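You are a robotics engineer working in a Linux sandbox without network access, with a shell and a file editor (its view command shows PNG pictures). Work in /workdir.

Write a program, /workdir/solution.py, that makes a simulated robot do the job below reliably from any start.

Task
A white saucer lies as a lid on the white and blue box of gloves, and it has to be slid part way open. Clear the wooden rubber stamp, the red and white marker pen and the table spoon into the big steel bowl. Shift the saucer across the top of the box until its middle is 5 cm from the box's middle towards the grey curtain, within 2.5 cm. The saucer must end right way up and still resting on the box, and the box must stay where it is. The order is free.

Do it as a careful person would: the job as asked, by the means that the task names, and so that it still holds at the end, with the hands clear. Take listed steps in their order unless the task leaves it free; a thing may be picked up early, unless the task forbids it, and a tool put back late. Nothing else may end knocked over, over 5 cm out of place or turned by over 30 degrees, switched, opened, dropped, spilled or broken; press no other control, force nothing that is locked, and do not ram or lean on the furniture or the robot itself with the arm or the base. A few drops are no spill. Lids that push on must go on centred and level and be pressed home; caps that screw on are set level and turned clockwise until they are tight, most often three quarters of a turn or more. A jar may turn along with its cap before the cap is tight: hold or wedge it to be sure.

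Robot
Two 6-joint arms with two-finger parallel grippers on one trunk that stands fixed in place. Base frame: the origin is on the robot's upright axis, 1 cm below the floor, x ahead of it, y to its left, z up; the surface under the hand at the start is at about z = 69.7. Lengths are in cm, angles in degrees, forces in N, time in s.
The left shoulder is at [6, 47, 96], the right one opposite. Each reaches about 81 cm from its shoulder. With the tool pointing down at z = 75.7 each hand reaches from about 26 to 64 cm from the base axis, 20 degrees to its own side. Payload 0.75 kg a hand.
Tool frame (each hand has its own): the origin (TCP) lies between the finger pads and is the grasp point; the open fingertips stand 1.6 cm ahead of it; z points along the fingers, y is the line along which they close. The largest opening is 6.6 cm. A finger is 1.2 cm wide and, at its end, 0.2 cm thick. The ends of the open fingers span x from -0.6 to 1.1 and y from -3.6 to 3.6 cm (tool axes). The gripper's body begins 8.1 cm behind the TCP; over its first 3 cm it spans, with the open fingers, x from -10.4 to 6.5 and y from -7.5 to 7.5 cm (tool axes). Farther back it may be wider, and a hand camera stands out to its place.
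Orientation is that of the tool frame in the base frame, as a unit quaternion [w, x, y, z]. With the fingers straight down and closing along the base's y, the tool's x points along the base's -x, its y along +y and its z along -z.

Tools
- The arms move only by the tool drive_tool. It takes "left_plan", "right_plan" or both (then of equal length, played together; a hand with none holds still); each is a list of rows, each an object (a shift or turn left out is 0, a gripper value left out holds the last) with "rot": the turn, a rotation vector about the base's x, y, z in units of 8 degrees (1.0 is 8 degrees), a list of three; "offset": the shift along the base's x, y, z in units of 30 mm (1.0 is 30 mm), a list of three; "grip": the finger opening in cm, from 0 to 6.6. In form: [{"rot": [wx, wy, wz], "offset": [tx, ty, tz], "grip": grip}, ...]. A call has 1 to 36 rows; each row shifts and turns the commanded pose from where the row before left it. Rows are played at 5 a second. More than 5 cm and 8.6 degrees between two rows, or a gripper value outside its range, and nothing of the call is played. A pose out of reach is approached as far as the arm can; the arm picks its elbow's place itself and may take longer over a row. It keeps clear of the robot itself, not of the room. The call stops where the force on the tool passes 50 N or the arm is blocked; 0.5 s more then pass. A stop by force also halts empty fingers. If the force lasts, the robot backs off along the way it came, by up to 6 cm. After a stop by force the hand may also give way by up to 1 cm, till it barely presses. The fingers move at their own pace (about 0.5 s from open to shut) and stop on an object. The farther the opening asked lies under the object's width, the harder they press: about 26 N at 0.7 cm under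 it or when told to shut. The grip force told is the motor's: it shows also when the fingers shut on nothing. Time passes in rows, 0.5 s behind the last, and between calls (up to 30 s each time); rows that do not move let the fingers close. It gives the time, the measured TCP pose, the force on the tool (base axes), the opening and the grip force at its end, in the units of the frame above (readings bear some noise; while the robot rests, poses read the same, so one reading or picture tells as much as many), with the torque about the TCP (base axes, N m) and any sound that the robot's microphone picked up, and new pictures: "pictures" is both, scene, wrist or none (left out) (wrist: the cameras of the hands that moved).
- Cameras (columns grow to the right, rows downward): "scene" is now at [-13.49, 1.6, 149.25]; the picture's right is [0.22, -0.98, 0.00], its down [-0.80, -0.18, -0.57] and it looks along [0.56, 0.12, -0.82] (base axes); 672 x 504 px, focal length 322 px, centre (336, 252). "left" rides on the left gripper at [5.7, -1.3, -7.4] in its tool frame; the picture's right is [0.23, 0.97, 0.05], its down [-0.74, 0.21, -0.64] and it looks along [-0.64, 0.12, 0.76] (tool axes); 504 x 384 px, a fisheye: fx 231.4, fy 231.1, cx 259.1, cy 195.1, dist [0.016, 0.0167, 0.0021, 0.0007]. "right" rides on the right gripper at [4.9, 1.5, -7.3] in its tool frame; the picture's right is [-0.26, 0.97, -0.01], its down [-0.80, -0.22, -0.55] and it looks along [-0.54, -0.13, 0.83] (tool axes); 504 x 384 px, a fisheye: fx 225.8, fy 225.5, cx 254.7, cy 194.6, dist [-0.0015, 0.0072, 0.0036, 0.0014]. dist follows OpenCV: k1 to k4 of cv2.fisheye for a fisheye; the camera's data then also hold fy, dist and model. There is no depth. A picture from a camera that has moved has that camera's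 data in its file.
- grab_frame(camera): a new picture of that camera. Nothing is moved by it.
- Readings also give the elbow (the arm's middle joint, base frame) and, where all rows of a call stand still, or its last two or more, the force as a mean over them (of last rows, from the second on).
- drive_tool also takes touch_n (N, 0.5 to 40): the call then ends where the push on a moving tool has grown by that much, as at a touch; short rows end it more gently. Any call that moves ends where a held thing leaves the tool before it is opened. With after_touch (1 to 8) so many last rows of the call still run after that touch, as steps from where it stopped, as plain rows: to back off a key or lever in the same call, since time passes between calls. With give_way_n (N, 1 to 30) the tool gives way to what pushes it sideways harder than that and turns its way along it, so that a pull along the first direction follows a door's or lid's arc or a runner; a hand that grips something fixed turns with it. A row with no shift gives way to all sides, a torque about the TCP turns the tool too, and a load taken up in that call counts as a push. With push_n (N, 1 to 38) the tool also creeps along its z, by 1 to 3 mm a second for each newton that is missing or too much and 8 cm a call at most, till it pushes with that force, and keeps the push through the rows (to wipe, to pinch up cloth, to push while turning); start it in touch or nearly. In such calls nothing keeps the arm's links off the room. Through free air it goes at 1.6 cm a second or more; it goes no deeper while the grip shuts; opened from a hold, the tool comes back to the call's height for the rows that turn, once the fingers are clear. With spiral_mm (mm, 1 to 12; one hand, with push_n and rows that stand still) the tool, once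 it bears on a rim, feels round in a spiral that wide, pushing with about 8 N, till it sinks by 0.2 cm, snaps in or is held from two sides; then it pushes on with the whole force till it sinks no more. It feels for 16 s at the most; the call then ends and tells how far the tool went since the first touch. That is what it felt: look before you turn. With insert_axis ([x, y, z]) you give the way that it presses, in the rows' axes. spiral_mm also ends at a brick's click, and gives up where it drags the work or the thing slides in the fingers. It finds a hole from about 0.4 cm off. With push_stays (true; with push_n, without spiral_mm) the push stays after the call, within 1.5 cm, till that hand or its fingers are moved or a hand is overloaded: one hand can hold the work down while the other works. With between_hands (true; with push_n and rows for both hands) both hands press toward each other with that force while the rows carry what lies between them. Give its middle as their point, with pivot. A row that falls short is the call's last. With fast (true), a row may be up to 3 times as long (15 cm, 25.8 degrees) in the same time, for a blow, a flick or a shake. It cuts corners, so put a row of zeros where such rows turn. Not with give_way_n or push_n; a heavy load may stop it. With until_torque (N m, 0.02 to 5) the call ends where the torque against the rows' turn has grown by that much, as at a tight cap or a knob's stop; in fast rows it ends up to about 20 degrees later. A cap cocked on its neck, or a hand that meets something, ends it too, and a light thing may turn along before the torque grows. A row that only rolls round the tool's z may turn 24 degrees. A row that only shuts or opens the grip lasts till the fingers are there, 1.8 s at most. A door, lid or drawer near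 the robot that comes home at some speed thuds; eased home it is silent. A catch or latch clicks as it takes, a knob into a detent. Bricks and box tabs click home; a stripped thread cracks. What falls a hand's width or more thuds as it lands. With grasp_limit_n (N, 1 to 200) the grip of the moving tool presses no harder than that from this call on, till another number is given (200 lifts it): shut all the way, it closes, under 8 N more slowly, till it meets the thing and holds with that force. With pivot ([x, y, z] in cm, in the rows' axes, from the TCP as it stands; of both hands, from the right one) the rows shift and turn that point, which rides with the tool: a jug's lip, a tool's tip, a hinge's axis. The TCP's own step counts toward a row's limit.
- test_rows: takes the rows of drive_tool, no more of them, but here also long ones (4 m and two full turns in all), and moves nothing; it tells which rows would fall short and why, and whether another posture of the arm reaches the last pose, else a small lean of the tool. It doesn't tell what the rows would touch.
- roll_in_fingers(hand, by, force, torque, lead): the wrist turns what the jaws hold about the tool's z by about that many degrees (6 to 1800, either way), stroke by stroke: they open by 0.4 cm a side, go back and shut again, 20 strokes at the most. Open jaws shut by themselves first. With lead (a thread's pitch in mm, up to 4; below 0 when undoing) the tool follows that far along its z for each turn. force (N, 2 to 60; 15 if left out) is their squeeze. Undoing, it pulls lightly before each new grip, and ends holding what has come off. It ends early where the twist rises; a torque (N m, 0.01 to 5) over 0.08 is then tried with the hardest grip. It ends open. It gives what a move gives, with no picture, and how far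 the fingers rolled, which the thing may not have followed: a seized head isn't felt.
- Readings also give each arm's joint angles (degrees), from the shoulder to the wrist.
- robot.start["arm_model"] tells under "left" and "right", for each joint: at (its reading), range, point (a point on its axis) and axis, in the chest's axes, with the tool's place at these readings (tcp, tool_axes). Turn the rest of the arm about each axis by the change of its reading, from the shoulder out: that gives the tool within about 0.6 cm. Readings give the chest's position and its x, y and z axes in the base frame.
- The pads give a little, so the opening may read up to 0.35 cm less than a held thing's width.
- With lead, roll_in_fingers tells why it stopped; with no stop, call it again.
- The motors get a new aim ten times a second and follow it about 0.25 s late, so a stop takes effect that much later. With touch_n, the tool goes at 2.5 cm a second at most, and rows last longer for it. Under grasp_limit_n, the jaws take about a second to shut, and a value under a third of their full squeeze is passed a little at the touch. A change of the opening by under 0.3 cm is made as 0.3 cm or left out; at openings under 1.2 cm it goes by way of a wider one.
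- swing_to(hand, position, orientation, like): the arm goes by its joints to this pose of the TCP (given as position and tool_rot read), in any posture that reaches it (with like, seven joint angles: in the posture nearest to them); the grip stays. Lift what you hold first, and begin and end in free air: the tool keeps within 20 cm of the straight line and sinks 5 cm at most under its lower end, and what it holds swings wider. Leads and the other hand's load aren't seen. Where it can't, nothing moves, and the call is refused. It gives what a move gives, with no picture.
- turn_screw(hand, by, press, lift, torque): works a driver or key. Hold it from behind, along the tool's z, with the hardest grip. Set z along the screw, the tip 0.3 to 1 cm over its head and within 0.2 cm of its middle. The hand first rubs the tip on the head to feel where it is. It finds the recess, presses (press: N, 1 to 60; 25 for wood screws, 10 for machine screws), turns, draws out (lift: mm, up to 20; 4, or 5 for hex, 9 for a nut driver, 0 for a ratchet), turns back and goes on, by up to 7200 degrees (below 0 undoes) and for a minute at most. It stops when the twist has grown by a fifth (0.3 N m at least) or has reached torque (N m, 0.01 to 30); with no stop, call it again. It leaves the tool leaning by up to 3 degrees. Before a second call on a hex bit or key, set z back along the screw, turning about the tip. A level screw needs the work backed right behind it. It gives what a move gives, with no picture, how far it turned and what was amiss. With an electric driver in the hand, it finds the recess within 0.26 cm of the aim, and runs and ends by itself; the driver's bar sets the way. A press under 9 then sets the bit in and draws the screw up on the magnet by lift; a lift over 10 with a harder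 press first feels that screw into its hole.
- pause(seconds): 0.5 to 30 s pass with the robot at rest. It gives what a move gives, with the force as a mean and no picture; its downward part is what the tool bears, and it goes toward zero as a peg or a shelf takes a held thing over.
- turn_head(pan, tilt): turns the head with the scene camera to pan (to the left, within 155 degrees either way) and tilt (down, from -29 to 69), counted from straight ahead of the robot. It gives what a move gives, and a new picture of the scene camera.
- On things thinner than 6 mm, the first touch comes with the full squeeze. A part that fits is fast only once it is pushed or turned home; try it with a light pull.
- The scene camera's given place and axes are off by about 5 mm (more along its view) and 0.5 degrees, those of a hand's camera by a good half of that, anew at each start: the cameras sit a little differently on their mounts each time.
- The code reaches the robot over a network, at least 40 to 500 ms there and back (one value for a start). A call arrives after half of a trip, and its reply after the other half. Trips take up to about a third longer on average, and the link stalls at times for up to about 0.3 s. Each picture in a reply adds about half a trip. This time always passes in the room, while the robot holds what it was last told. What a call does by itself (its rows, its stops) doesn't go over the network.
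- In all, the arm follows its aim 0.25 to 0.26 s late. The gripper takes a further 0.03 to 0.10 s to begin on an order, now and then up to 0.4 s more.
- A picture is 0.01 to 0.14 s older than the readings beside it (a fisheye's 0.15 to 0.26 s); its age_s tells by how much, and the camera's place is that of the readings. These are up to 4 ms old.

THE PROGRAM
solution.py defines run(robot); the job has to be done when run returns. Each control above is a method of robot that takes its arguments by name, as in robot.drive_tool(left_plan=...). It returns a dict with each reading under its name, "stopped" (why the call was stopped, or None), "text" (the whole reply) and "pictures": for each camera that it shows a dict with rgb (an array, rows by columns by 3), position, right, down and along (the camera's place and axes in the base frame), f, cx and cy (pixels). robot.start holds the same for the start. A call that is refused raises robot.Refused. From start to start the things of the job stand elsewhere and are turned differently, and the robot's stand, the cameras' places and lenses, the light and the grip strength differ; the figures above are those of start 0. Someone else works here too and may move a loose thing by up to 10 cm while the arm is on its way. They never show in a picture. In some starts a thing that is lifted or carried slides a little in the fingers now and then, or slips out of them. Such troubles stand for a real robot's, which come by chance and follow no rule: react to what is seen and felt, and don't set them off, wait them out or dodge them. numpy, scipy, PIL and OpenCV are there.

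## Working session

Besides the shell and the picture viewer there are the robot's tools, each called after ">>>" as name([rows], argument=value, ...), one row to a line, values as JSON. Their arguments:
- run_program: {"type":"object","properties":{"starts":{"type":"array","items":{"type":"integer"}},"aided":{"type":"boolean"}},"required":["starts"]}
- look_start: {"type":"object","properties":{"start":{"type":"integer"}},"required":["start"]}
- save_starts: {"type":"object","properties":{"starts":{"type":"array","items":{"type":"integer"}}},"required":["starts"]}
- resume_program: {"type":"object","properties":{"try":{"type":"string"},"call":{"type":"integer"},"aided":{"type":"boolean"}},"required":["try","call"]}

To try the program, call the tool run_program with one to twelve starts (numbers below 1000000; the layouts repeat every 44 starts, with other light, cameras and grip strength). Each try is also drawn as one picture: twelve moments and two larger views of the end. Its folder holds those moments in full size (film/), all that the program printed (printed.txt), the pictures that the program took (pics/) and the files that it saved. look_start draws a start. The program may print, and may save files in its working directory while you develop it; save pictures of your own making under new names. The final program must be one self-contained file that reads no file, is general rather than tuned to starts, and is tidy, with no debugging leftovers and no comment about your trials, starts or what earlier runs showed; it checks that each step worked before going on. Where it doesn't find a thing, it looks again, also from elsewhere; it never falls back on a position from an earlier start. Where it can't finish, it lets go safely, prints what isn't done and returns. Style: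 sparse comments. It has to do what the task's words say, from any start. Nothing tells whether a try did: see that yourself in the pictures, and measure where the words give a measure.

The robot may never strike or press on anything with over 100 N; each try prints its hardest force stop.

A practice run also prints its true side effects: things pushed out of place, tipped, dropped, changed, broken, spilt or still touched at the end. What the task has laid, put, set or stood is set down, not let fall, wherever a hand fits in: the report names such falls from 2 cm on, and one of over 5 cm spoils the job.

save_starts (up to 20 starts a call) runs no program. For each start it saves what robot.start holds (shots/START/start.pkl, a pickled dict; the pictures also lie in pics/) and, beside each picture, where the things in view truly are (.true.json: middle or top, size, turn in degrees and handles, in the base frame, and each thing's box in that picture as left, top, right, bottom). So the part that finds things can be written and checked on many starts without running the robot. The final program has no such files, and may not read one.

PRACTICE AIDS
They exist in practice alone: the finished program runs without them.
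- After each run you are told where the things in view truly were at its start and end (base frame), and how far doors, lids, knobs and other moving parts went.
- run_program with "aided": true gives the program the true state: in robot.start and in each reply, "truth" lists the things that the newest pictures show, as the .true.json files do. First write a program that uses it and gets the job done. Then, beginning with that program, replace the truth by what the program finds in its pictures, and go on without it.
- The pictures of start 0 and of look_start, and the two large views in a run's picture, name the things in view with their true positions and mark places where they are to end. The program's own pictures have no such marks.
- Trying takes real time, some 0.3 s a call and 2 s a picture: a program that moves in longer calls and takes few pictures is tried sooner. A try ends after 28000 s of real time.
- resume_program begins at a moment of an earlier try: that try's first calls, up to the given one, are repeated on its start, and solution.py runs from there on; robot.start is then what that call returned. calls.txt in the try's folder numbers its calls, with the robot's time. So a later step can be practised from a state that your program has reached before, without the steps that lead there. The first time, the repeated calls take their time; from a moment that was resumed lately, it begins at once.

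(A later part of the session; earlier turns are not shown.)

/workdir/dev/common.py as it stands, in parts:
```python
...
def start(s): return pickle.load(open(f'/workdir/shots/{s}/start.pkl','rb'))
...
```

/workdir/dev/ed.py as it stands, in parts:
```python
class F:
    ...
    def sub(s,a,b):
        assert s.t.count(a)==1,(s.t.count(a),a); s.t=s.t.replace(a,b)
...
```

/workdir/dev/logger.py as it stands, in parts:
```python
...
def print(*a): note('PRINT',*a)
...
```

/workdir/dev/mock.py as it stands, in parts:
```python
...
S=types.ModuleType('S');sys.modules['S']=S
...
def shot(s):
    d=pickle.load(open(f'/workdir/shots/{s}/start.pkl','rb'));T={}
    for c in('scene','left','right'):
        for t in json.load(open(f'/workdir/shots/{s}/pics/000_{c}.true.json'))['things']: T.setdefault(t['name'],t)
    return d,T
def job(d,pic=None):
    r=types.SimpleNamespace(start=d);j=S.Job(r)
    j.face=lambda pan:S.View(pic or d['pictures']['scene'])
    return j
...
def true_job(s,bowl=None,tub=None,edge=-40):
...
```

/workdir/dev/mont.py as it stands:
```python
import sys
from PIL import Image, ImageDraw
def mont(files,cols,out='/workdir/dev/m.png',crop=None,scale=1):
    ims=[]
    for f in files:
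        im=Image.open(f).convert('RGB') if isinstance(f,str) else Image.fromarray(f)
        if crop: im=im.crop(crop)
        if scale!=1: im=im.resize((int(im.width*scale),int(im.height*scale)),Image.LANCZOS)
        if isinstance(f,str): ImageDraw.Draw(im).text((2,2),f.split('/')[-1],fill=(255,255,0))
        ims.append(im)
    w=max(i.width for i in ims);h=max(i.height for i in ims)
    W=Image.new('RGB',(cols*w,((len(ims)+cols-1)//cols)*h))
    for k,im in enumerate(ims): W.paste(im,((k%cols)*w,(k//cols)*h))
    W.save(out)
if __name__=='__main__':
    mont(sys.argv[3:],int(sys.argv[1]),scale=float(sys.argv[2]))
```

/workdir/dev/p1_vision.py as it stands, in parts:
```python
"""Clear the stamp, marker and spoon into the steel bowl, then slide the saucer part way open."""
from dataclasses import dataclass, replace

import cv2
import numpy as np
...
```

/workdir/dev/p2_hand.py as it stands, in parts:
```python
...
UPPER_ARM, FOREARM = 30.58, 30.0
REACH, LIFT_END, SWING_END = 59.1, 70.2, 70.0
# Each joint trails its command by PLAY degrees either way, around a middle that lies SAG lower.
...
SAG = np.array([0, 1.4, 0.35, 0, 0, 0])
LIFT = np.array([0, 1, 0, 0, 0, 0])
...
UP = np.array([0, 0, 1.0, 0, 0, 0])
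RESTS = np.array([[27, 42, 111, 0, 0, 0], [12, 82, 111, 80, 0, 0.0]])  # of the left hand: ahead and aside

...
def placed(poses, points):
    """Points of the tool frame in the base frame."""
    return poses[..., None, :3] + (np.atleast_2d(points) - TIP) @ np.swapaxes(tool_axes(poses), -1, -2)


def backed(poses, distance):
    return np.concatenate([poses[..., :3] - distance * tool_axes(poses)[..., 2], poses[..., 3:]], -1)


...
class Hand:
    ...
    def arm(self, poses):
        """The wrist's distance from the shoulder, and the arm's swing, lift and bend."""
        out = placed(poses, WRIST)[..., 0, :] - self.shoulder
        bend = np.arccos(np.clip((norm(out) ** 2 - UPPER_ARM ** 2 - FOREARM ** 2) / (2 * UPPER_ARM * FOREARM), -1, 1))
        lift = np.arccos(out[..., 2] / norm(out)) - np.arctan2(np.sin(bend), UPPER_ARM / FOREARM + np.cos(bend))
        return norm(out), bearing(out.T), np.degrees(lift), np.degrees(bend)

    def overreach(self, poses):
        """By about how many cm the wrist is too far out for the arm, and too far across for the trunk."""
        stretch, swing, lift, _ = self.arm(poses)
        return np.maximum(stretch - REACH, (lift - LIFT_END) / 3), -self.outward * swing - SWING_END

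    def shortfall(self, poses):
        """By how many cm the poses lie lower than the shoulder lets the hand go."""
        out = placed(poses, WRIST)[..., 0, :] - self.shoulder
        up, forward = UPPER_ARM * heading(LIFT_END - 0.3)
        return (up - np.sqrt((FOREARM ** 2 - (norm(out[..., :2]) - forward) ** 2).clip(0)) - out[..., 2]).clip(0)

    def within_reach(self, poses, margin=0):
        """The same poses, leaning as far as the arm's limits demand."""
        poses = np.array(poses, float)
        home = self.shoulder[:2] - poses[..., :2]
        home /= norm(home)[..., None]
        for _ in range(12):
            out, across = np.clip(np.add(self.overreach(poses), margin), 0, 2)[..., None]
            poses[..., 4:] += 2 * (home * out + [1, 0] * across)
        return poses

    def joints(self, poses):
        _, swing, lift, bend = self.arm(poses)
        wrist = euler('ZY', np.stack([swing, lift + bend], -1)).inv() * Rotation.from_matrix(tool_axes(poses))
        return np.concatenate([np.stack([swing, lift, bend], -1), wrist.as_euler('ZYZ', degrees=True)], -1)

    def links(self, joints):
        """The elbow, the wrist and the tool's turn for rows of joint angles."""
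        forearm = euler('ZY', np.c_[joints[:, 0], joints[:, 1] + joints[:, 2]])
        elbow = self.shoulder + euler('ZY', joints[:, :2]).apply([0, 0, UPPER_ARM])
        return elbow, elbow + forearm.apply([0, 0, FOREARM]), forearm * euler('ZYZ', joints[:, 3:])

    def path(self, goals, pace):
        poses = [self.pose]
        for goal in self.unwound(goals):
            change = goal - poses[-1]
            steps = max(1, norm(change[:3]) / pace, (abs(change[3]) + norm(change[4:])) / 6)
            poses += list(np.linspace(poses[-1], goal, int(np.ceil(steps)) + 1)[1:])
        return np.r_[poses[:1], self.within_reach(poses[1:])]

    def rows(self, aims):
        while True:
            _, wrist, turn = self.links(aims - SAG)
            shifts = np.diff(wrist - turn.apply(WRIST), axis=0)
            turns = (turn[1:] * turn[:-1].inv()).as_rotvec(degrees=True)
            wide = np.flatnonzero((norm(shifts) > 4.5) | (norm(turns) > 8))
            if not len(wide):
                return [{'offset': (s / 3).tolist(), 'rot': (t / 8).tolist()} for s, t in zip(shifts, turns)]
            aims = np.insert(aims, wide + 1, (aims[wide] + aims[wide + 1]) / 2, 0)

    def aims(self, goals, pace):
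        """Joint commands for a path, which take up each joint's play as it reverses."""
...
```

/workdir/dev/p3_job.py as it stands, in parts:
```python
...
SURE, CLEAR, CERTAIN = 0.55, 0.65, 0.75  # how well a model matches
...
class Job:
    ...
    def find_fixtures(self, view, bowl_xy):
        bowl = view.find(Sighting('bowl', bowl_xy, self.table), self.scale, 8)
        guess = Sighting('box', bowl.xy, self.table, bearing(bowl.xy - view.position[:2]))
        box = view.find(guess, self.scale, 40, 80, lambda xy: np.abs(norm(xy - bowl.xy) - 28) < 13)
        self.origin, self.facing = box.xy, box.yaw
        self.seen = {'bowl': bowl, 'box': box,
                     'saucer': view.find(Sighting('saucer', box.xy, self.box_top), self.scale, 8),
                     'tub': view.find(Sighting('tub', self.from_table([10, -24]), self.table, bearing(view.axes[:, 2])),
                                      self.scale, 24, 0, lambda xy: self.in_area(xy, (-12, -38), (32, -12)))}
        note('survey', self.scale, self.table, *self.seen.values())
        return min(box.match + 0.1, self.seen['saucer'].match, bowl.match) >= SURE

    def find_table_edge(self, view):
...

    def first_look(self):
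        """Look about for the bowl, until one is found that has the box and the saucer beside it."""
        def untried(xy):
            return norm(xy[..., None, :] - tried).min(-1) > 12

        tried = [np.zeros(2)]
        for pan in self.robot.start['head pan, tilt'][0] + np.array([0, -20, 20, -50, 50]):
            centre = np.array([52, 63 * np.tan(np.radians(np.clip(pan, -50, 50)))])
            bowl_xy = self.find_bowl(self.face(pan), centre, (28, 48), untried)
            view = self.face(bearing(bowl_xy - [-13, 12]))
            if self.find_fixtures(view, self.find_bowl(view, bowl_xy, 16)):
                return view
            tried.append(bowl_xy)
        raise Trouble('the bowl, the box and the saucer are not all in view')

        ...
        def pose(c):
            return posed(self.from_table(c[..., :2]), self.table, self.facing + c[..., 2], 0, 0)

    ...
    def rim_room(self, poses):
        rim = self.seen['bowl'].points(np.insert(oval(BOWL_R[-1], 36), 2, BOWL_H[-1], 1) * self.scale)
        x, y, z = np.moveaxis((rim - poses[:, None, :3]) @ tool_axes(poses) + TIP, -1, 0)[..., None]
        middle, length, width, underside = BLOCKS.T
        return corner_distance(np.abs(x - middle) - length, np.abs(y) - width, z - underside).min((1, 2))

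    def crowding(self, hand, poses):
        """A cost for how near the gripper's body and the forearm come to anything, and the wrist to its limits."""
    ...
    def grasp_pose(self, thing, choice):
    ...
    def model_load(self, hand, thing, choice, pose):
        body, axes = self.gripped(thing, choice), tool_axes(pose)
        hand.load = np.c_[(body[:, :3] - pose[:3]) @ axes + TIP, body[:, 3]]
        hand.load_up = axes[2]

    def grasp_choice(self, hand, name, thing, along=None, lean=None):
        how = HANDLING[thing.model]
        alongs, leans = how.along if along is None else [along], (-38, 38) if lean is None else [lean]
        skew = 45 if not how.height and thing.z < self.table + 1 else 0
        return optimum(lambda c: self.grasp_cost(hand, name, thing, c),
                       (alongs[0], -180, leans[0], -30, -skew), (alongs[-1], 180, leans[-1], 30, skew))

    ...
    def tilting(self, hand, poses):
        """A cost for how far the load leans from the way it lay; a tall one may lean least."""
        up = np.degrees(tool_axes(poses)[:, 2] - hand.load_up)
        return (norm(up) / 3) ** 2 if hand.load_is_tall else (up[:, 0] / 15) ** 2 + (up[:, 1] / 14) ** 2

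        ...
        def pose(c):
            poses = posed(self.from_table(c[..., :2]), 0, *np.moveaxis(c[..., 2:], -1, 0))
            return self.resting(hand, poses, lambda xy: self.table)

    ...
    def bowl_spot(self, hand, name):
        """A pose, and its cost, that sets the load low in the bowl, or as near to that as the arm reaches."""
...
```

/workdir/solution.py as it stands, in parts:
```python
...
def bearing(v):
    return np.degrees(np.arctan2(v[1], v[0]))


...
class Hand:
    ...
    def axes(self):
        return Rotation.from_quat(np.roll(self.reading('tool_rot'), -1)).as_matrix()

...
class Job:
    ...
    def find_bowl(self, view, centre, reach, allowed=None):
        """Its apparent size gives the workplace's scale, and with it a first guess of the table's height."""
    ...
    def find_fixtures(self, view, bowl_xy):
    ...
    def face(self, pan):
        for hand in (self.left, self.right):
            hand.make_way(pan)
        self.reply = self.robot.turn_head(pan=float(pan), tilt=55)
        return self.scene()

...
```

```bash
cd /workdir/dev; cat > t50.py <<'E'
from t31 import *
if __name__=='__main__':
    for s in (21,22,40,41,85,129):
        d,T=shot(s);print(s,d['head pan, tilt'],d['pictures']['scene']['position'],d['left_position'],d['right_position'],[(k,v.get('centre',v.get('top'))) for k,v in T.items() if 'bowl' in k or 'box' in k])
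    with Pool(2) as P: print(*P.map(one,[(40,None,(51.5,-32.5),-40),(84,None,(51.5,-32.5),-40)]),sep='\n')
E
timeout 560 python3 t50.py
```

```text
21 [9.3, 57.8] [-13.7   1.1 148.9] [34.81, 6.45, 96.62] [44.76, -32.14, 101.58] [('mixing bowl', [64.5, 9.5, 67.1]), ('box of nitrile gloves', [41.3, -11.0, 69.8])]
22 [-39.3, 37.9] [-13.8  -5.6 151.7] [39.65, 46.96, 108.38] [34.77, -42.12, 108.76] [('box of nitrile gloves', [51.8, -78.3, 80.4])]
40 [3.4, 58.5] [-13.7   0.4 148.8] [33.96, 9.99, 102.21] [35.28, -22.44, 102.59] [('mixing bowl', [38.1, 11.8, 66.5]), ('box of nitrile gloves', [51.4, -12.1, 69.1])]
41 [57.4, 43.8] [-16.1   7.2 150.8] [31.2, 36.98, 112.91] [30.02, -47.04, 115.76] [('box of nitrile gloves', [31.6, 97.2, 79.8])]
85 [64.8, 21.8] [-16.6   8.7 154.3] [29.83, 34.68, 110.98] [30.05, -47.03, 115.74] [('box of nitrile gloves', [31.6, 97.2, 79.8])]
129 [70.2, 26.9] [-17.5   8.9 153.5] [24.44, 33.95, 121.06] [30.04, -47.04, 115.74] [('box of nitrile gloves', [31.6, 97.2, 79.8])]
== 40
   grasps l [[inf, inf]]
   grasps r [[2.0, 3.9]]
   plan stamp r [  0.  130.4  14.3   0.6   0. ] 6.182225131132681
stamp table [ 29.   -4.8  70.3 -94.1  -0.6 -13.5] cost 3.8 edge 8.6 t12
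   grasps l [[1.4, 0.1]]
   grasps r [[0.0, 2.9]]
   plan stamp l [  0.  -93.1   1.2  12.3   0. ] 1.4281662159689064
stamp bowl [ 1.5 -0.6] z 4.5 [46.8 -8.5  9.2] cost 0.1 fall 0.0 tilt 0.0 over -5.6 stretch 44.6 rim 3.2 crowd 0.1 roll 94 mid 2.2 t17
   grasps l [[inf, inf]]
   grasps r [[29.5, 26.4], [inf, inf], [38.2, 23.1], [inf, inf]]
   plan marker r [  2.9 -26.8 -15.7  27.1   0. ] 44.899906471649835
marker table [ 27.3  -7.4  68.4 175.5  24.9 -16.1] cost 26.4 edge 6.0 t37
   grasps l [[19.8, 3.2]]
   grasps r [[1.0, 20.7], [3.8, 21.3], [1.4, 21.3], [7.3, 20.0]]
   plan marker r [  1.4 107.   -3.8  -3.2   0. ] 18.49663420837147
marker table [ 28.8  -6.3  67.6 -92.9  -0.6  -7.3] cost 20.9 edge 10.0 t68
   grasps l [[47.9, 4.5]]
   grasps r [[0.5, inf], [0.6, inf], [0.8, inf], [30.3, inf]]
   plan spoon l [ -2.8 -59.7 -33.3 -15.3   0. ] 47.878543044523575
spoon bowl [-4.2 -1.1] z 6.6 [ 43.1  -1.  -10.9] cost 4.5 fall 0.0 tilt 2.6 over -4.5 stretch 48.9 rim 2.3 crowd 0.6 roll 96 mid 5.1 t47
   grasps l [[15.4, 6.6]]
   grasps r [[1.0, 21.7], [2.4, 20.8], [1.1, 20.9], [12.0, 20.5]]
   plan marker r [  0.  113.1   0.    0.7   7.7] 13.759070412556259
marker table [ 28.3  -4.9  66.8 -84.2   0.   -7. ] cost 22.2 edge 9.2 t69
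   grasps l [[15.5, 5.9]]
   grasps r [[1.7, 22.3], [2.8, 20.0], [3.1, 21.6], [38.5, 22.6]]
   plan marker l [  -2.9 -106.6  -24.6   -5.8   -4.3] 15.528215720322907
marker bowl [-2.1  6.5] z 4.6 [ 40.7  -8.1 -18.5] cost 5.9 fall 0.0 tilt 0.2 over -5.2 stretch 44.9 rim 2.0 crowd 0.9 roll 84 mid 5.3 t69
== 84
   grasps l [[inf, inf]]
   grasps r [[2.0, 4.2]]
   plan stamp r [  0.  130.3  13.6   0.5   0. ] 6.337127594305509
stamp table [ 29.1  -4.6  70.3 -93.9  -0.9 -13.7] cost 3.8 edge 8.7 t13
   grasps l [[1.4, 0.1]]
   grasps r [[0.0, 2.8]]
   plan stamp l [  0.  -92.1   1.6  11.7   0. ] 1.361633566808002
stamp bowl [ 1.7 -0.1] z 4.5 [ 68.2 -10.3   5.7] cost 0.1 fall 0.0 tilt 0.0 over -5.6 stretch 44.7 rim 3.1 crowd 0.1 roll 114 mid 2.2 t17
   grasps l [[inf, inf]]
   grasps r [[29.6, 27.1], [inf, inf], [38.3, 24.1], [inf, inf]]
   plan marker r [  2.8 -89.2 -15.4  27.    0. ] 45.32600650381457
marker table [ 27.3  -7.5  68.4 175.   24.4 -18.2] cost 27.1 edge 6.0 t38
   grasps l [[20.3, 3.2]]
   grasps r [[0.9, 19.6], [3.6, 21.1], [1.3, 21.3], [7.3, 20.1]]
   plan marker r [  1.1 120.   -3.9  -2.9   0.1] 17.961699249111824
marker table [ 28.2  -5.   67.7 -87.2   1.5  -8.3] cost 20.7 edge 9.6 t68
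   grasps l [[47.8, 4.5]]
   grasps r [[0.5, inf], [0.6, inf], [0.8, inf], [30.3, inf]]
   plan spoon l [ -2.8  35.5 -33.3 -15.4   0. ] 47.82426224563269
spoon bowl [-3.8 -2.4] z 6.5 [ 61.3   2.3 -10.6] cost 4.5 fall 0.0 tilt 2.6 over -3.5 stretch 50.7 rim 2.1 crowd 0.7 roll 114 mid 5.0 t47
   grasps l [[15.8, 5.9]]
   grasps r [[1.0, 20.8], [2.0, 19.6], [1.4, 20.5], [29.3, 19.0]]
   plan marker r [ -1.1 134.7   1.5   2.2   2.7] 13.575391699710925
marker table [ 28.1  -4.7  67.7  93.4   0.3 -11.7] cost 21.6 edge 9.4 t69
   grasps l [[15.4, 6.0]]
   grasps r [[1.3, 22.0], [35.3, 20.4], [1.9, 20.8], [2.5, 20.2]]
   plan marker l [  2.2  52.7 -23.9  -4.6  -5.8] 15.35849320400183
marker bowl [-4.4  4.8] z 4.7 [ 63.1   0.9 -20.2] cost 6.0 fall 0.0 tilt 0.3 over -4.2 stretch 47.2 rim 2.2 crowd 0.6 roll 111 mid 5.4 t70
```

```bash
cd /workdir/dev; cat > t51.py <<'E'
from mock import *
from multiprocessing import Pool
def one(a):
    name=a[0];j=true_job(*a[1:]);o=[f'== {a}'];h=j.right
    if name!='stamp': j.seen.pop('stamp')
    for lean in (None,-38,-28,-18,0,18,28,38):
        th=j.seen[name];c,cost=j.grasp_choice(h,name,th,lean=lean)
        if cost>70: continue
        j.model_load(h,th,c,j.grasp_pose(th,c))
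        g,cb=j.bowl_spot(h,name);f=h.shortfall(g);g2=g+f*S.UP;P=S.placed(g2,h.load[:,:3])
        o.append(f"{c} {cost:.1f} bowl {g[:2]-j.seen['bowl'].xy} z {g[2]-j.table:.1f} {g[3:]} cost {cb:.1f} fall {f:.1f} tilt {j.tilting(h,g[None])[0]:.1f} stretch {h.arm(g2)[0]:.1f} rim {j.rim_room(g2[None])[0]:.1f} crowd {j.crowding(h,g2[None])[0]:.1f} mid {P[:,2].mean()-j.table:.1f} J {h.joints(g2[None])[0].round()}")
    return '\n'.join(o)
if __name__=='__main__':
    with Pool(2) as P: print(*P.map(one,[(n,40,None,(51.5,-32.5),-40) for n in('stamp','marker','spoon')]),sep='\n')
E
timeout 560 python3 t51.py
```

```text
== ('stamp', 40, None, (51.5, -32.5), -40)
[  0.  130.4  14.3   0.6   0. ] 2.0 bowl [-1.  -4.7] z 6.6 [216.6 -13.6 -12.7] cost 18.2 fall 0.1 tilt 2.3 stretch 55.6 rim 2.1 crowd 1.5 mid 4.3 J [  62.   70.   47.   -8.   46. -149.]
[  0.  -43.4 -38.   -1.8   0. ] 7.4 bowl [ 0.6 -0.1] z 4.9 [ 56.4 -18.9 -30.4] cost 22.0 fall 3.0 tilt 0.6 stretch 55.0 rim 1.6 crowd 2.1 mid 5.3 J [61. 70. 50. -5. 25.  9.]
[  0.  -46.8 -28.   -1.1   0. ] 4.3 bowl [ 2.9 -4.2] z 7.2 [ 55.5 -13.5 -21.3] cost 20.1 fall 0.9 tilt 0.9 stretch 56.0 rim 1.4 crowd 2.5 mid 5.6 J [57. 70. 45.  0. 40.  2.]
[  0.  -45.4 -18.    1.    0. ] 3.7 bowl [-1.1 -4.7] z 6.8 [ 74.5  -5.5 -17.5] cost 17.9 fall 0.4 tilt 0.0 stretch 56.0 rim 1.8 crowd 1.2 mid 4.8 J [ 59.  70.  45.   6.  47. -19.]
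[ 0.  47.6  0.  13.3  0. ] 2.7 bowl [-1.7 -4.4] z 6.4 [154.7  -8.2 -16.1] cost 18.3 fall 0.2 tilt 2.6 stretch 55.7 rim 1.9 crowd 1.3 mid 4.2 J [ 61.  70.  46.   1.  46. -94.]
[  0.  131.5  18.    0.6   0. ] 2.2 bowl [-0.4 -4.2] z 6.0 [216.1 -15.2 -15.3] cost 15.7 fall 0.4 tilt 2.0 stretch 55.3 rim 1.9 crowd 1.1 mid 3.9 J [  62.   70.   48.   -9.   42. -148.]
[  0.  133.8  28.    1.2   0. ] 4.1 bowl [ 1.3 -3.9] z 6.0 [215.5 -22.7 -17. ] cost 13.5 fall 0.5 tilt 0.0 stretch 54.9 rim 1.6 crowd 1.8 mid 4.0 J [  63.   70.   50.  -21.   36. -138.]
[  0.  145.4  38.   -0.8   0. ] 7.6 bowl [ 4.  -2.5] z 7.0 [258.2 -10.7 -36.3] cost 16.3 fall 0.5 tilt 0.5 stretch 54.3 rim 1.4 crowd 3.3 mid 4.8 J [ 53.  70.  52.  31.  25. 131.]
== ('marker', 40, None, (51.5, -32.5), -40)
[  2.9 -26.8 -15.7  27.1   0. ] 29.5 bowl [-2. -4.] z 6.4 [142.3  -7.  -18.3] cost 14.9 fall 0.0 tilt 0.7 stretch 55.5 rim 1.5 crowd 2.4 mid 6.9 J [ 61.  70.  47.   4.  44. -84.]
[  3.3  84.7 -18.   26.9   0. ] 30.3 bowl [-3.5 -3.6] z 6.3 [133.1  -7.  -16.9] cost 16.2 fall 0.1 tilt 0.8 stretch 55.6 rim 1.5 crowd 3.0 mid 7.0 J [ 62.  70.  47.   2.  45. -72.]
[  0.3 -21.5   0.   30.    0. ] 37.8 bowl [-2.9 -3.7] z 6.1 [180.   -5.2 -18.2] cost 13.2 fall 0.2 tilt 0.7 stretch 55.5 rim 1.4 crowd 2.3 mid 6.4 J [  61.   70.   47.    6.   44. -123.]
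== ('spoon', 40, None, (51.5, -32.5), -40)
[ -2.5 153.2   1.1   0.    0. ] 0.5 bowl [ 1.  -5.2] z 7.8 [344.  -18.8 -16.5] cost 9.4 fall 0.0 tilt 3.0 stretch 54.4 rim 2.1 crowd 1.0 mid 7.6 J [ 61.  67.  52. -13.  38.  86.]
[  1.5  67.6 -38.  -13.1   0. ] 13.2 bowl [-0.1 -5. ] z 7.4 [342.  -17.6 -16.9] cost 10.0 fall 0.0 tilt 2.9 stretch 54.1 rim 1.8 crowd 1.7 mid 7.7 J [ 61.  67.  53. -12.  37.  88.]
[ -0.6  39.8 -28.   -6.8   0. ] 5.5 bowl [ 0.2 -4.6] z 7.8 [  1.3 -13.8 -19.4] cost 9.0 fall 0.0 tilt 1.5 stretch 54.6 rim 1.9 crowd 1.6 mid 7.8 J [60. 67. 51. -3. 38. 61.]
[ -2.7  56.9 -18.   -1.9   0. ] 2.2 bowl [-4. -5.] z 8.4 [346.8  -5.9 -13.3] cost 8.8 fall 0.0 tilt 1.8 stretch 55.3 rim 2.1 crowd 0.8 mid 8.0 J [62. 67. 48.  1. 51. 74.]
[  -2.6 -144.     0.     0.1    0. ] 0.5 bowl [ 0.9 -5. ] z 7.7 [341.8 -19.9 -16.7] cost 9.5 fall 0.0 tilt 3.1 stretch 54.3 rim 1.9 crowd 1.1 mid 7.6 J [ 61.  67.  53. -15.  37.  90.]
[ -1.3 104.   18.    0.8   0. ] 3.2 bowl [-0.4 -4. ] z 6.8 [202.4 -14.6 -15.5] cost 8.3 fall 0.0 tilt 0.3 stretch 55.6 rim 2.0 crowd 0.8 mid 7.5 J [  62.   70.   47.   -8.   43. -135.]
[  1.5 155.8  28.    3.    0. ] 30.1 bowl [ 2.1 -5. ] z 6.9 [189.8 -20.3 -14.4] cost 8.9 fall 0.0 tilt 0.4 stretch 55.4 rim 1.9 crowd 1.4 mid 7.5 J [  61.   70.   48.  -16.   41. -118.]
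[   1.5 -161.3   38.    18.9    0. ] 34.6 bowl [ 1.4 -5.1] z 7.6 [180.  -23.2 -16.9] cost 8.2 fall 0.0 tilt 0.7 stretch 53.8 rim 1.8 crowd 1.5 mid 7.8 J [  62.   67.   55.  -22.   35. -102.]
```

```bash
cd /workdir/dev; python3 - <<'E'
from mont import mont
from PIL import Image
import numpy as np
P='/workdir/runs/034_start40/pics/'
ims=[np.array(Image.open(P+'248_scene.png').convert('RGB').crop((220,130,472,322)).resize((504,384)))]+[np.array(Image.open(P+n+'.png').convert('RGB')) for n in ('201_right','251_left','257_left')]
mont(ims,2,scale=1.0)
E
```

```text
(no output)
```

View /workdir/dev/m.png

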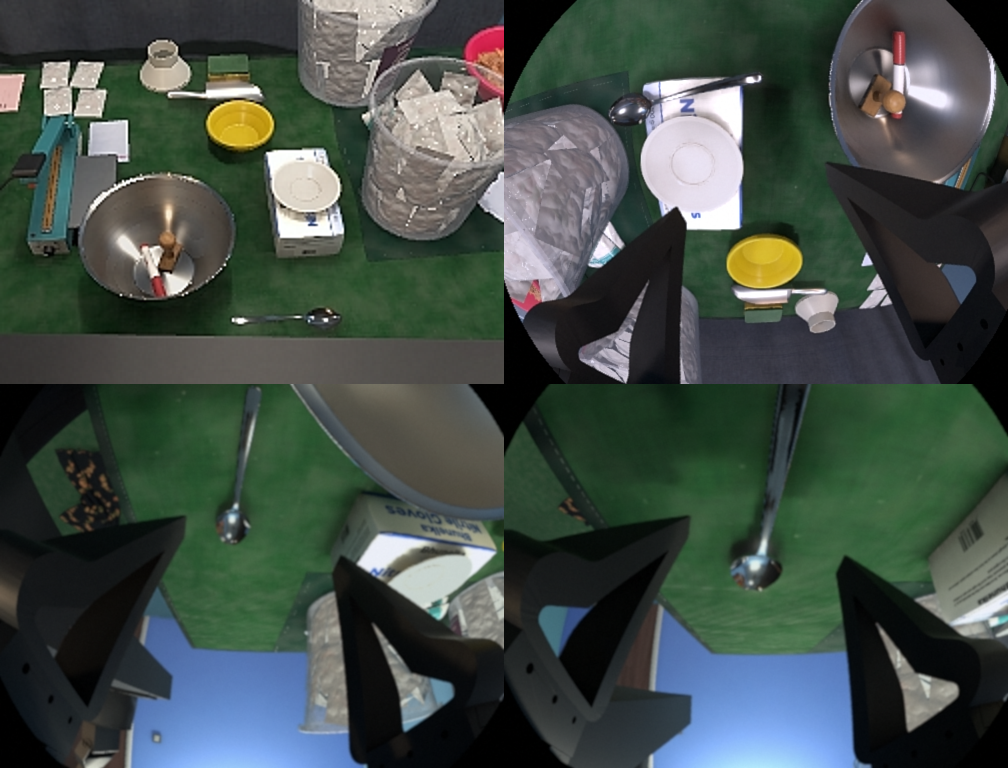

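```bash
cd /workdir; cat dev/p1_vision.py dev/p2_hand.py dev/p3_job.py > solution.py; cat >> solution.py <<'E'
def note(*a): pass
def run(robot):
    np.set_printoptions(precision=1,suppress=True,linewidth=200)
    def show(r): print({k:v for k,v in r.items() if k in('left_position','left_joint angles','left_contact_force','stopped') or 'reach' in k})
    show(robot.start)
    import pickle
    robot.start['arm_model']={'left':{'point':[0,[6,47,0]]},'right':{'point':[0,[6,-47,0]]}}
    j=Job(robot);h=j.left;j.table=66.1
    print('pose',h.pose,h.joints(h.pose[None]))
    drawn=backed(h.pose,5);g=[drawn,drawn+UP*max(0,j.table+17.3-drawn[2])]
    print(h.joints(h.path(g,1.5)))
    print(len(h.rows(h.aims(g,1.5))))
E
```

```text
(no output)
```

>>> resume_program(try="034_start40", call=242)

```text
start 40: the program ran to its end; ended at 537 s after 0 calls; force stops 1, the hardest at 88 N; side effects: the hand isn't clear of spoon; picture: runs/037_start40/film.png
truly, at the start (base frame, cm): rubber stamp middle [51.5, -12.8, 76.4], turned 5.0 degrees; mixing bowl top [38.1, 11.8, 66.5], turned 5.0 degrees; marker pen middle [59.3, -11.4, 73.0], turned 95.0 degrees; spoon middle [43.1, -13.8, 73.0], turned -74.0 degrees; saucer middle [51.4, -12.1, 73.0], turned 5.0 degrees; box of nitrile gloves middle [51.4, -12.1, 69.1], turned 5.0 degrees; mixed cracker bag middle [46.7, -29.3, 83.6], turned -104.0 degrees; mixed cracker bag middle [50.6, -29.0, 84.1], turned -166.0 degrees; mixed cracker bag middle [50.8, -34.4, 83.6], turned -88.0 degrees; mixed cracker bag middle [45.5, -35.7, 81.5], turned -71.0 degrees; mixed cracker bag middle [52.7, -24.7, 81.6], turned -162.0 degrees; mixed cracker bag middle [51.2, -37.4, 84.5], turned 159.0 degrees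; mixed cracker bag middle [46.0, -30.0, 78.3], turned -118.0 degrees; mixed cracker bag middle [47.8, -32.1, 79.1], turned -73.0 degrees; mixed cracker bag middle [57.3, -31.2, 86.4], turned 10.0 degrees; mixed cracker bag middle [56.2, -28.1, 82.0], turned 22.0 degrees
truly, at the end (base frame, cm): rubber stamp middle [40.2, 10.9, 70.1], turned -16.0 degrees; mixing bowl top [38.1, 11.8, 66.5], turned 5.0 degrees; marker pen middle [36.4, 13.4, 68.5], turned -159.0 degrees; spoon middle [27.7, -14.3, 66.9], turned -90.0 degrees; saucer middle [51.2, -12.3, 73.0], turned 9.0 degrees; box of nitrile gloves middle [51.4, -12.1, 69.1], turned 5.0 degrees; mixed cracker bag middle [48.0, -27.8, 70.7], turned -131.0 degrees; mixed cracker bag middle [46.0, -30.0, 78.3], turned -118.0 degrees; mixed cracker bag middle [46.0, -33.1, 70.7], turned -92.0 degrees; mixed cracker bag middle [50.7, -25.6, 76.0], turned -136.0 degrees; mixed cracker bag middle [46.7, -29.3, 83.6], turned -104.0 degrees; steel mixing bowl middle [38.1, 11.8, 71.9], turned 5.0 degrees; mixed cracker bag middle [47.8, -32.1, 79.1], turned -73.0 degrees; mixed cracker bag middle [53.9, -25.1, 69.3], turned -87.0 degrees; mixed cracker bag middle [52.7, -24.7, 81.6], turned -162.0 degrees; mixed cracker bag middle [46.6, -36.8, 75.4], turned -78.0 degrees
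{'stopped': 'stopped in row 3 (left hand): the force on the tool passed its limit at 88 N (the readings are from after the stop); the commanded pose is now the measured one', 'left_position': [27.51, -14.87, 68.68], 'left_contact_force': [5.1, -9.5, -2.5], 'left_joint angles': [69.7, 64.9, 0.0, 65.9, 25.7, 9.0, -51.7], 'left hand out of reach, approached as far as the arm can': 'row 2 (row 2: joint 2 at its end (1 is at the shoulder); short by 2.5 cm and 0.0 degrees)'}
pose [ 27.8 -15.7  67.3 -97.4 -10.2  40. ] [[-69.6  76.1  54.7 -26.6   9.   52.5]]
[[ -69.6   76.1   54.7  -26.6    9.    52.5]
 [ -69.6   81.2   69.5 -174.7   44.6 -158.8]
 [ -69.4   70.5   65.   -86.7    4.2  113. ]
 [ -69.3   68.1   66.   -41.1    6.4   67.4]
 [ -69.2   65.6   69.3  -46.6    5.9   73.1]
 [ -69.2   63.7   70.   -39.3    6.8   65.7]
 [ -69.2   61.8   70.6  -33.4    7.8   59.7]
 [ -69.2   60.    71.   -28.7    9.    54.9]
 [ -69.2   58.2   71.4  -24.9   10.2   51.1]
 [ -69.2   56.5   71.6  -21.8   11.6   48. ]
 [ -69.2   54.9   71.7  -19.3   13.    45.4]
 [ -69.2   53.3   71.6  -17.2   14.6   43.3]
 [ -69.2   51.8   71.5  -15.5   16.2   41.5]
 [ -69.2   50.3   71.2  -14.1   17.9   40. ]]
140
```

```bash
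cd /workdir/runs; sed -n 258,285p 034_start40/calls.txt | cut -c1-200 | tr '\n' ';'
```

```text
258 554.0 s drive_tool;259 554.9 s drive_tool;260 555.7 s drive_tool;261 556.6 s drive_tool;262 557.5 s drive_tool;263 558.4 s drive_tool;264 559.2 s drive_tool;265 560.1 s drive_tool;266 561.0 s drive_tool;267 561.9 s drive_tool;268 562.7 s drive_tool;269 563.6 s drive_tool;270 564.5 s drive_tool;271 565.4 s drive_tool;272 566.2 s drive_tool;273 567.1 s drive_tool;274 568.0 s drive_tool;275 568.9 s drive_tool;276 569.8 s drive_tool;277 570.6 s drive_tool;278 571.5 s drive_tool;279 572.4 s drive_tool;280 573.3 s drive_tool;281 574.1 s drive_tool;282 575.0 s drive_tool;283 575.9 s drive_tool;284 576.8 s drive_tool;285 577.6 s drive_tool;
```

```bash
cd /workdir/dev; cp solution_033.py ../solution.py; python3 - <<'E'
import glob,re,numpy as np
R=[]
for p in sorted(glob.glob('../runs/0[23]*/notes.txt')):
    l=[x for x in open(p) if ' survey ' in x and 'PRINT' not in x]
    if len(l)>=2:
        R.append([float(m) for m in re.findall(r' m(\d\.\d+)>',l[-2])][:3])
        if len(l)>2 or min(R[-1])<0.66: print(p[8:22],[re.findall(r' m(\d\.\d+)>',x)[:3] for x in l])
R=np.array(R);print(len(R),np.percentile(R,[0,5,25,50],axis=0),np.sort(R.mean(1))[:8])
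E
cat > t52.py <<'E'
from mock import *
import glob
from PIL import Image
d,T=shot(41)
for f in sorted(glob.glob('../runs/034_start41/pics/*_scene.png')):
    pic=json.load(open(f[:-3]+'json'));pic['rgb']=np.array(Image.open(f).convert('RGB'))
    j=job(d,pic);v=j.face(0);pan=S.bearing(v.axes[:,2])
    centre = np.array([52, 63 * np.tan(np.radians(np.clip(pan, -50, 50)))])
    ok=j.find_fixtures(v,j.find_bowl(v,centre,(28,48)))
    print(f[-13:-10],round(pan),ok,round(j.scale,2),*map(fmt,j.seen.values()))
E
timeout 500 python3 t52.py
```

```text
020_start105/n [['0.64', '0.87', '0.74'], ['0.64', '0.87', '0.74']]
027_start66/no [['0.63', '0.68', '0.75'], ['0.64', '0.69', '0.78']]
028_start154/n [['0.57', '0.70', '0.68'], ['0.59', '0.69', '0.70']]
032_start22/no [['0.61', '0.69', '0.75'], ['0.62', '0.67', '0.79']]
032_start66/no [['0.64', '0.71', '0.69'], ['0.62', '0.70', '0.72']]
49 [[0.57  0.68  0.68 ]
 [0.634 0.69  0.744]
 [0.78  0.78  0.84 ]
 [0.84  0.84  0.88 ]] [0.65       0.68       0.68333333 0.68666667 0.74       0.75
 0.75333333 0.79666667]
000 57 True 0.91 <bowl 40.7,30.0 y0 m0.58> <box 27.7,62.2 y-23 m0.62> <saucer 29.0,60.4 y0 m0.67> <tub 35.8,27.4 y57 m0.69>
003 57 True 0.94 <bowl 40.7,29.9 y0 m0.63> <box 37.1,55.0 y-38 m0.54> <saucer 38.3,53.2 y0 m0.63> <tub 35.5,26.2 y57 m0.69>
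004 57 False 0.91 <bowl 59.3,109.8 y0 m0.59> <box 21.0,123.3 y-15 m0.49> <saucer 16.4,121.4 y0 m0.22> <tub 40.4,105.6 y57 m0.50>
007 18 True 0.95 <bowl 42.4,28.7 y0 m0.58> <box 27.7,64.0 y-17 m0.59> <saucer 28.5,57.6 y0 m0.67> <tub 34.9,27.4 y18 m0.61>
008 18 True 0.95 <bowl 42.3,27.7 y0 m0.58> <box 27.7,64.1 y-19 m0.60> <saucer 28.5,57.7 y0 m0.68> <tub 34.9,27.4 y18 m0.62>
011 37 False 0.92 <bowl 43.6,31.5 y0 m0.57> <box 29.1,27.6 y94 m0.58> <saucer 30.9,23.7 y0 m0.51> <tub 45.2,36.4 y37 m0.59>
012 37 False 0.91 <bowl 43.8,31.6 y0 m0.56> <box 29.6,26.7 y90 m0.60> <saucer 31.0,23.7 y0 m0.50> <tub 45.5,36.5 y37 m0.59>
013 43 True 0.94 <bowl 42.1,29.4 y0 m0.58> <box 26.6,49.7 y-35 m0.56> <saucer 28.9,58.5 y0 m0.63> <tub 35.1,26.0 y43 m0.64>
014 43 True 0.94 <bowl 41.2,28.9 y0 m0.57> <box 26.5,49.3 y-36 m0.54> <saucer 28.7,58.0 y0 m0.66> <tub 36.5,26.7 y43 m0.62>
015 77 False 0.93 <bowl 39.9,30.2 y0 m0.62> <box 50.4,53.6 y89 m0.57> <saucer 48.6,46.1 y0 m0.48> <tub 87.6,41.8 y77 m0.45>
016 77 False 0.93 <bowl 39.7,30.2 y0 m0.61> <box 50.5,53.6 y89 m0.58> <saucer 46.3,45.4 y0 m0.48> <tub 87.6,42.0 y77 m0.45>
017 39 True 0.94 <bowl 42.4,28.9 y0 m0.57> <box 26.5,49.4 y-36 m0.55> <saucer 29.9,56.3 y0 m0.57> <tub 36.1,26.2 y39 m0.65>
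018 39 False 0.94 <bowl 41.9,29.1 y0 m0.57> <box 52.2,52.7 y90 m0.58> <saucer 50.6,44.4 y0 m0.47> <tub 85.4,43.9 y39 m0.46>
032 57 False 0.9 <bowl 59.9,110.5 y0 m0.58> <box 21.1,123.9 y-12 m0.49> <saucer 17.1,124.8 y0 m0.24> <tub 40.6,107.4 y57 m0.53>
033 57 False 0.9 <bowl 59.9,110.4 y0 m0.58> <box 21.1,123.6 y-13 m0.49> <saucer 14.8,115.3 y0 m0.18> <tub 40.7,106.6 y57 m0.51>
036 18 True 0.94 <bowl 42.8,28.8 y0 m0.58> <box 29.0,51.9 y90 m0.61> <saucer 28.6,57.8 y0 m0.64> <tub 48.2,40.8 y18 m0.52>
037 18 True 0.95 <bowl 42.5,28.6 y0 m0.59> <box 27.5,63.8 y-16 m0.59> <saucer 28.5,57.6 y0 m0.65> <tub 35.0,27.1 y18 m0.61>
073 57 False 0.91 <bowl 59.5,110.1 y0 m0.60> <box 21.2,124.7 y-14 m0.51> <saucer 17.0,124.2 y0 m0.23> <tub 40.9,107.3 y57 m0.53>
074 57 False 0.9 <bowl 60.0,110.7 y0 m0.58> <box 68.4,71.3 y123 m0.50> <saucer 59.8,63.3 y0 m0.26> <tub 83.8,114.6 y57 m0.47>
076 18 False 0.95 <bowl 42.8,28.8 y0 m0.60> <box 53.7,56.0 y88 m0.57> <saucer 47.9,58.8 y0 m0.41> <tub 88.7,48.3 y18 m0.47>
077 18 True 0.95 <bowl 42.0,28.5 y0 m0.60> <box 28.9,51.7 y89 m0.61> <saucer 29.5,56.5 y0 m0.66> <tub 48.2,40.5 y18 m0.49>
```

```bash
cd /workdir/dev; cat ed.py; python3 - <<'E'
from ed import F
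with F('p1_vision.py') as f:
    f.sub("from dataclasses import dataclass, replace\n","from dataclasses import dataclass, replace\nfrom functools import partial\n")
with F('p2_hand.py') as f:
    f.sub("REACH, LIFT_END, SWING_END = 59.1, 70.2, 70.0","REACH, LIFT_END, SWING_END, PITCH_END = 59.1, 70.2, 70.0, 14.0")
    f.sub("RESTS = np.array([[27, 42, 111, 0, 0, 0], [12, 82, 111, 80, 0, 0.0]])  # of the left hand: ahead and aside",
          "RESTS = np.array([[27, 42, 111, 0, 0, 0], [12, 82, 111, 80, 0, 0], [42, 21, 111, -35, 0, 0.0]])  # of the left hand")
    f.sub('''        """The same poses, leaning as far as the arm's limits demand."""''','''        """The same poses, leaning as far as the arm's limits demand, short of straightening the wrist."""''')
    f.sub('''            out, across = np.clip(np.add(self.overreach(poses), margin), 0, 2)[..., None]
            poses[..., 4:] += 2 * (home * out + [1, 0] * across)
''','''            _, _, lift, bend = self.arm(poses)
            spare = np.maximum(180 - lift - bend - (poses[..., 4:] * home).sum(-1) - PITCH_END, -6) / 3
            out, across = np.clip(np.add(self.overreach(poses), margin), 0, 2)[..., None]
            poses[..., 4:] += 2 * (home * np.minimum(out, spare[..., None]) + [1, 0] * across)
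''')
    f.sub("self.links(aims - SAG)","self.links(np.minimum(aims - SAG, np.where(LIFT, LIFT_END, np.inf)))")
with F('p3_job.py') as f:
    f.sub("        return min(box.match + 0.1, self.seen['saucer'].match, bowl.match) >= SURE\n",
          "        return np.mean([box.match, self.seen['saucer'].match, bowl.match])\n")
    a=f.s.index("    def first_look(self):") if hasattr(f,'s') else None
E
sed -n 1,30p ed.py >/dev/null
```

```text
class F:
    def __init__(s,p): s.p='/workdir/dev/'+p; s.t=open(s.p).read()
    def __enter__(s): return s
    def __exit__(s,e,*a):
        if e is None: open(s.p,'w').write(s.t)
    def sub(s,a,b):
        assert s.t.count(a)==1,(s.t.count(a),a); s.t=s.t.replace(a,b)
    def between(s,a,b,new):
        i=s.t.index(a);j=s.t.index(b,i) if b else len(s.t);s.t=s.t[:i]+new+s.t[j:]
```

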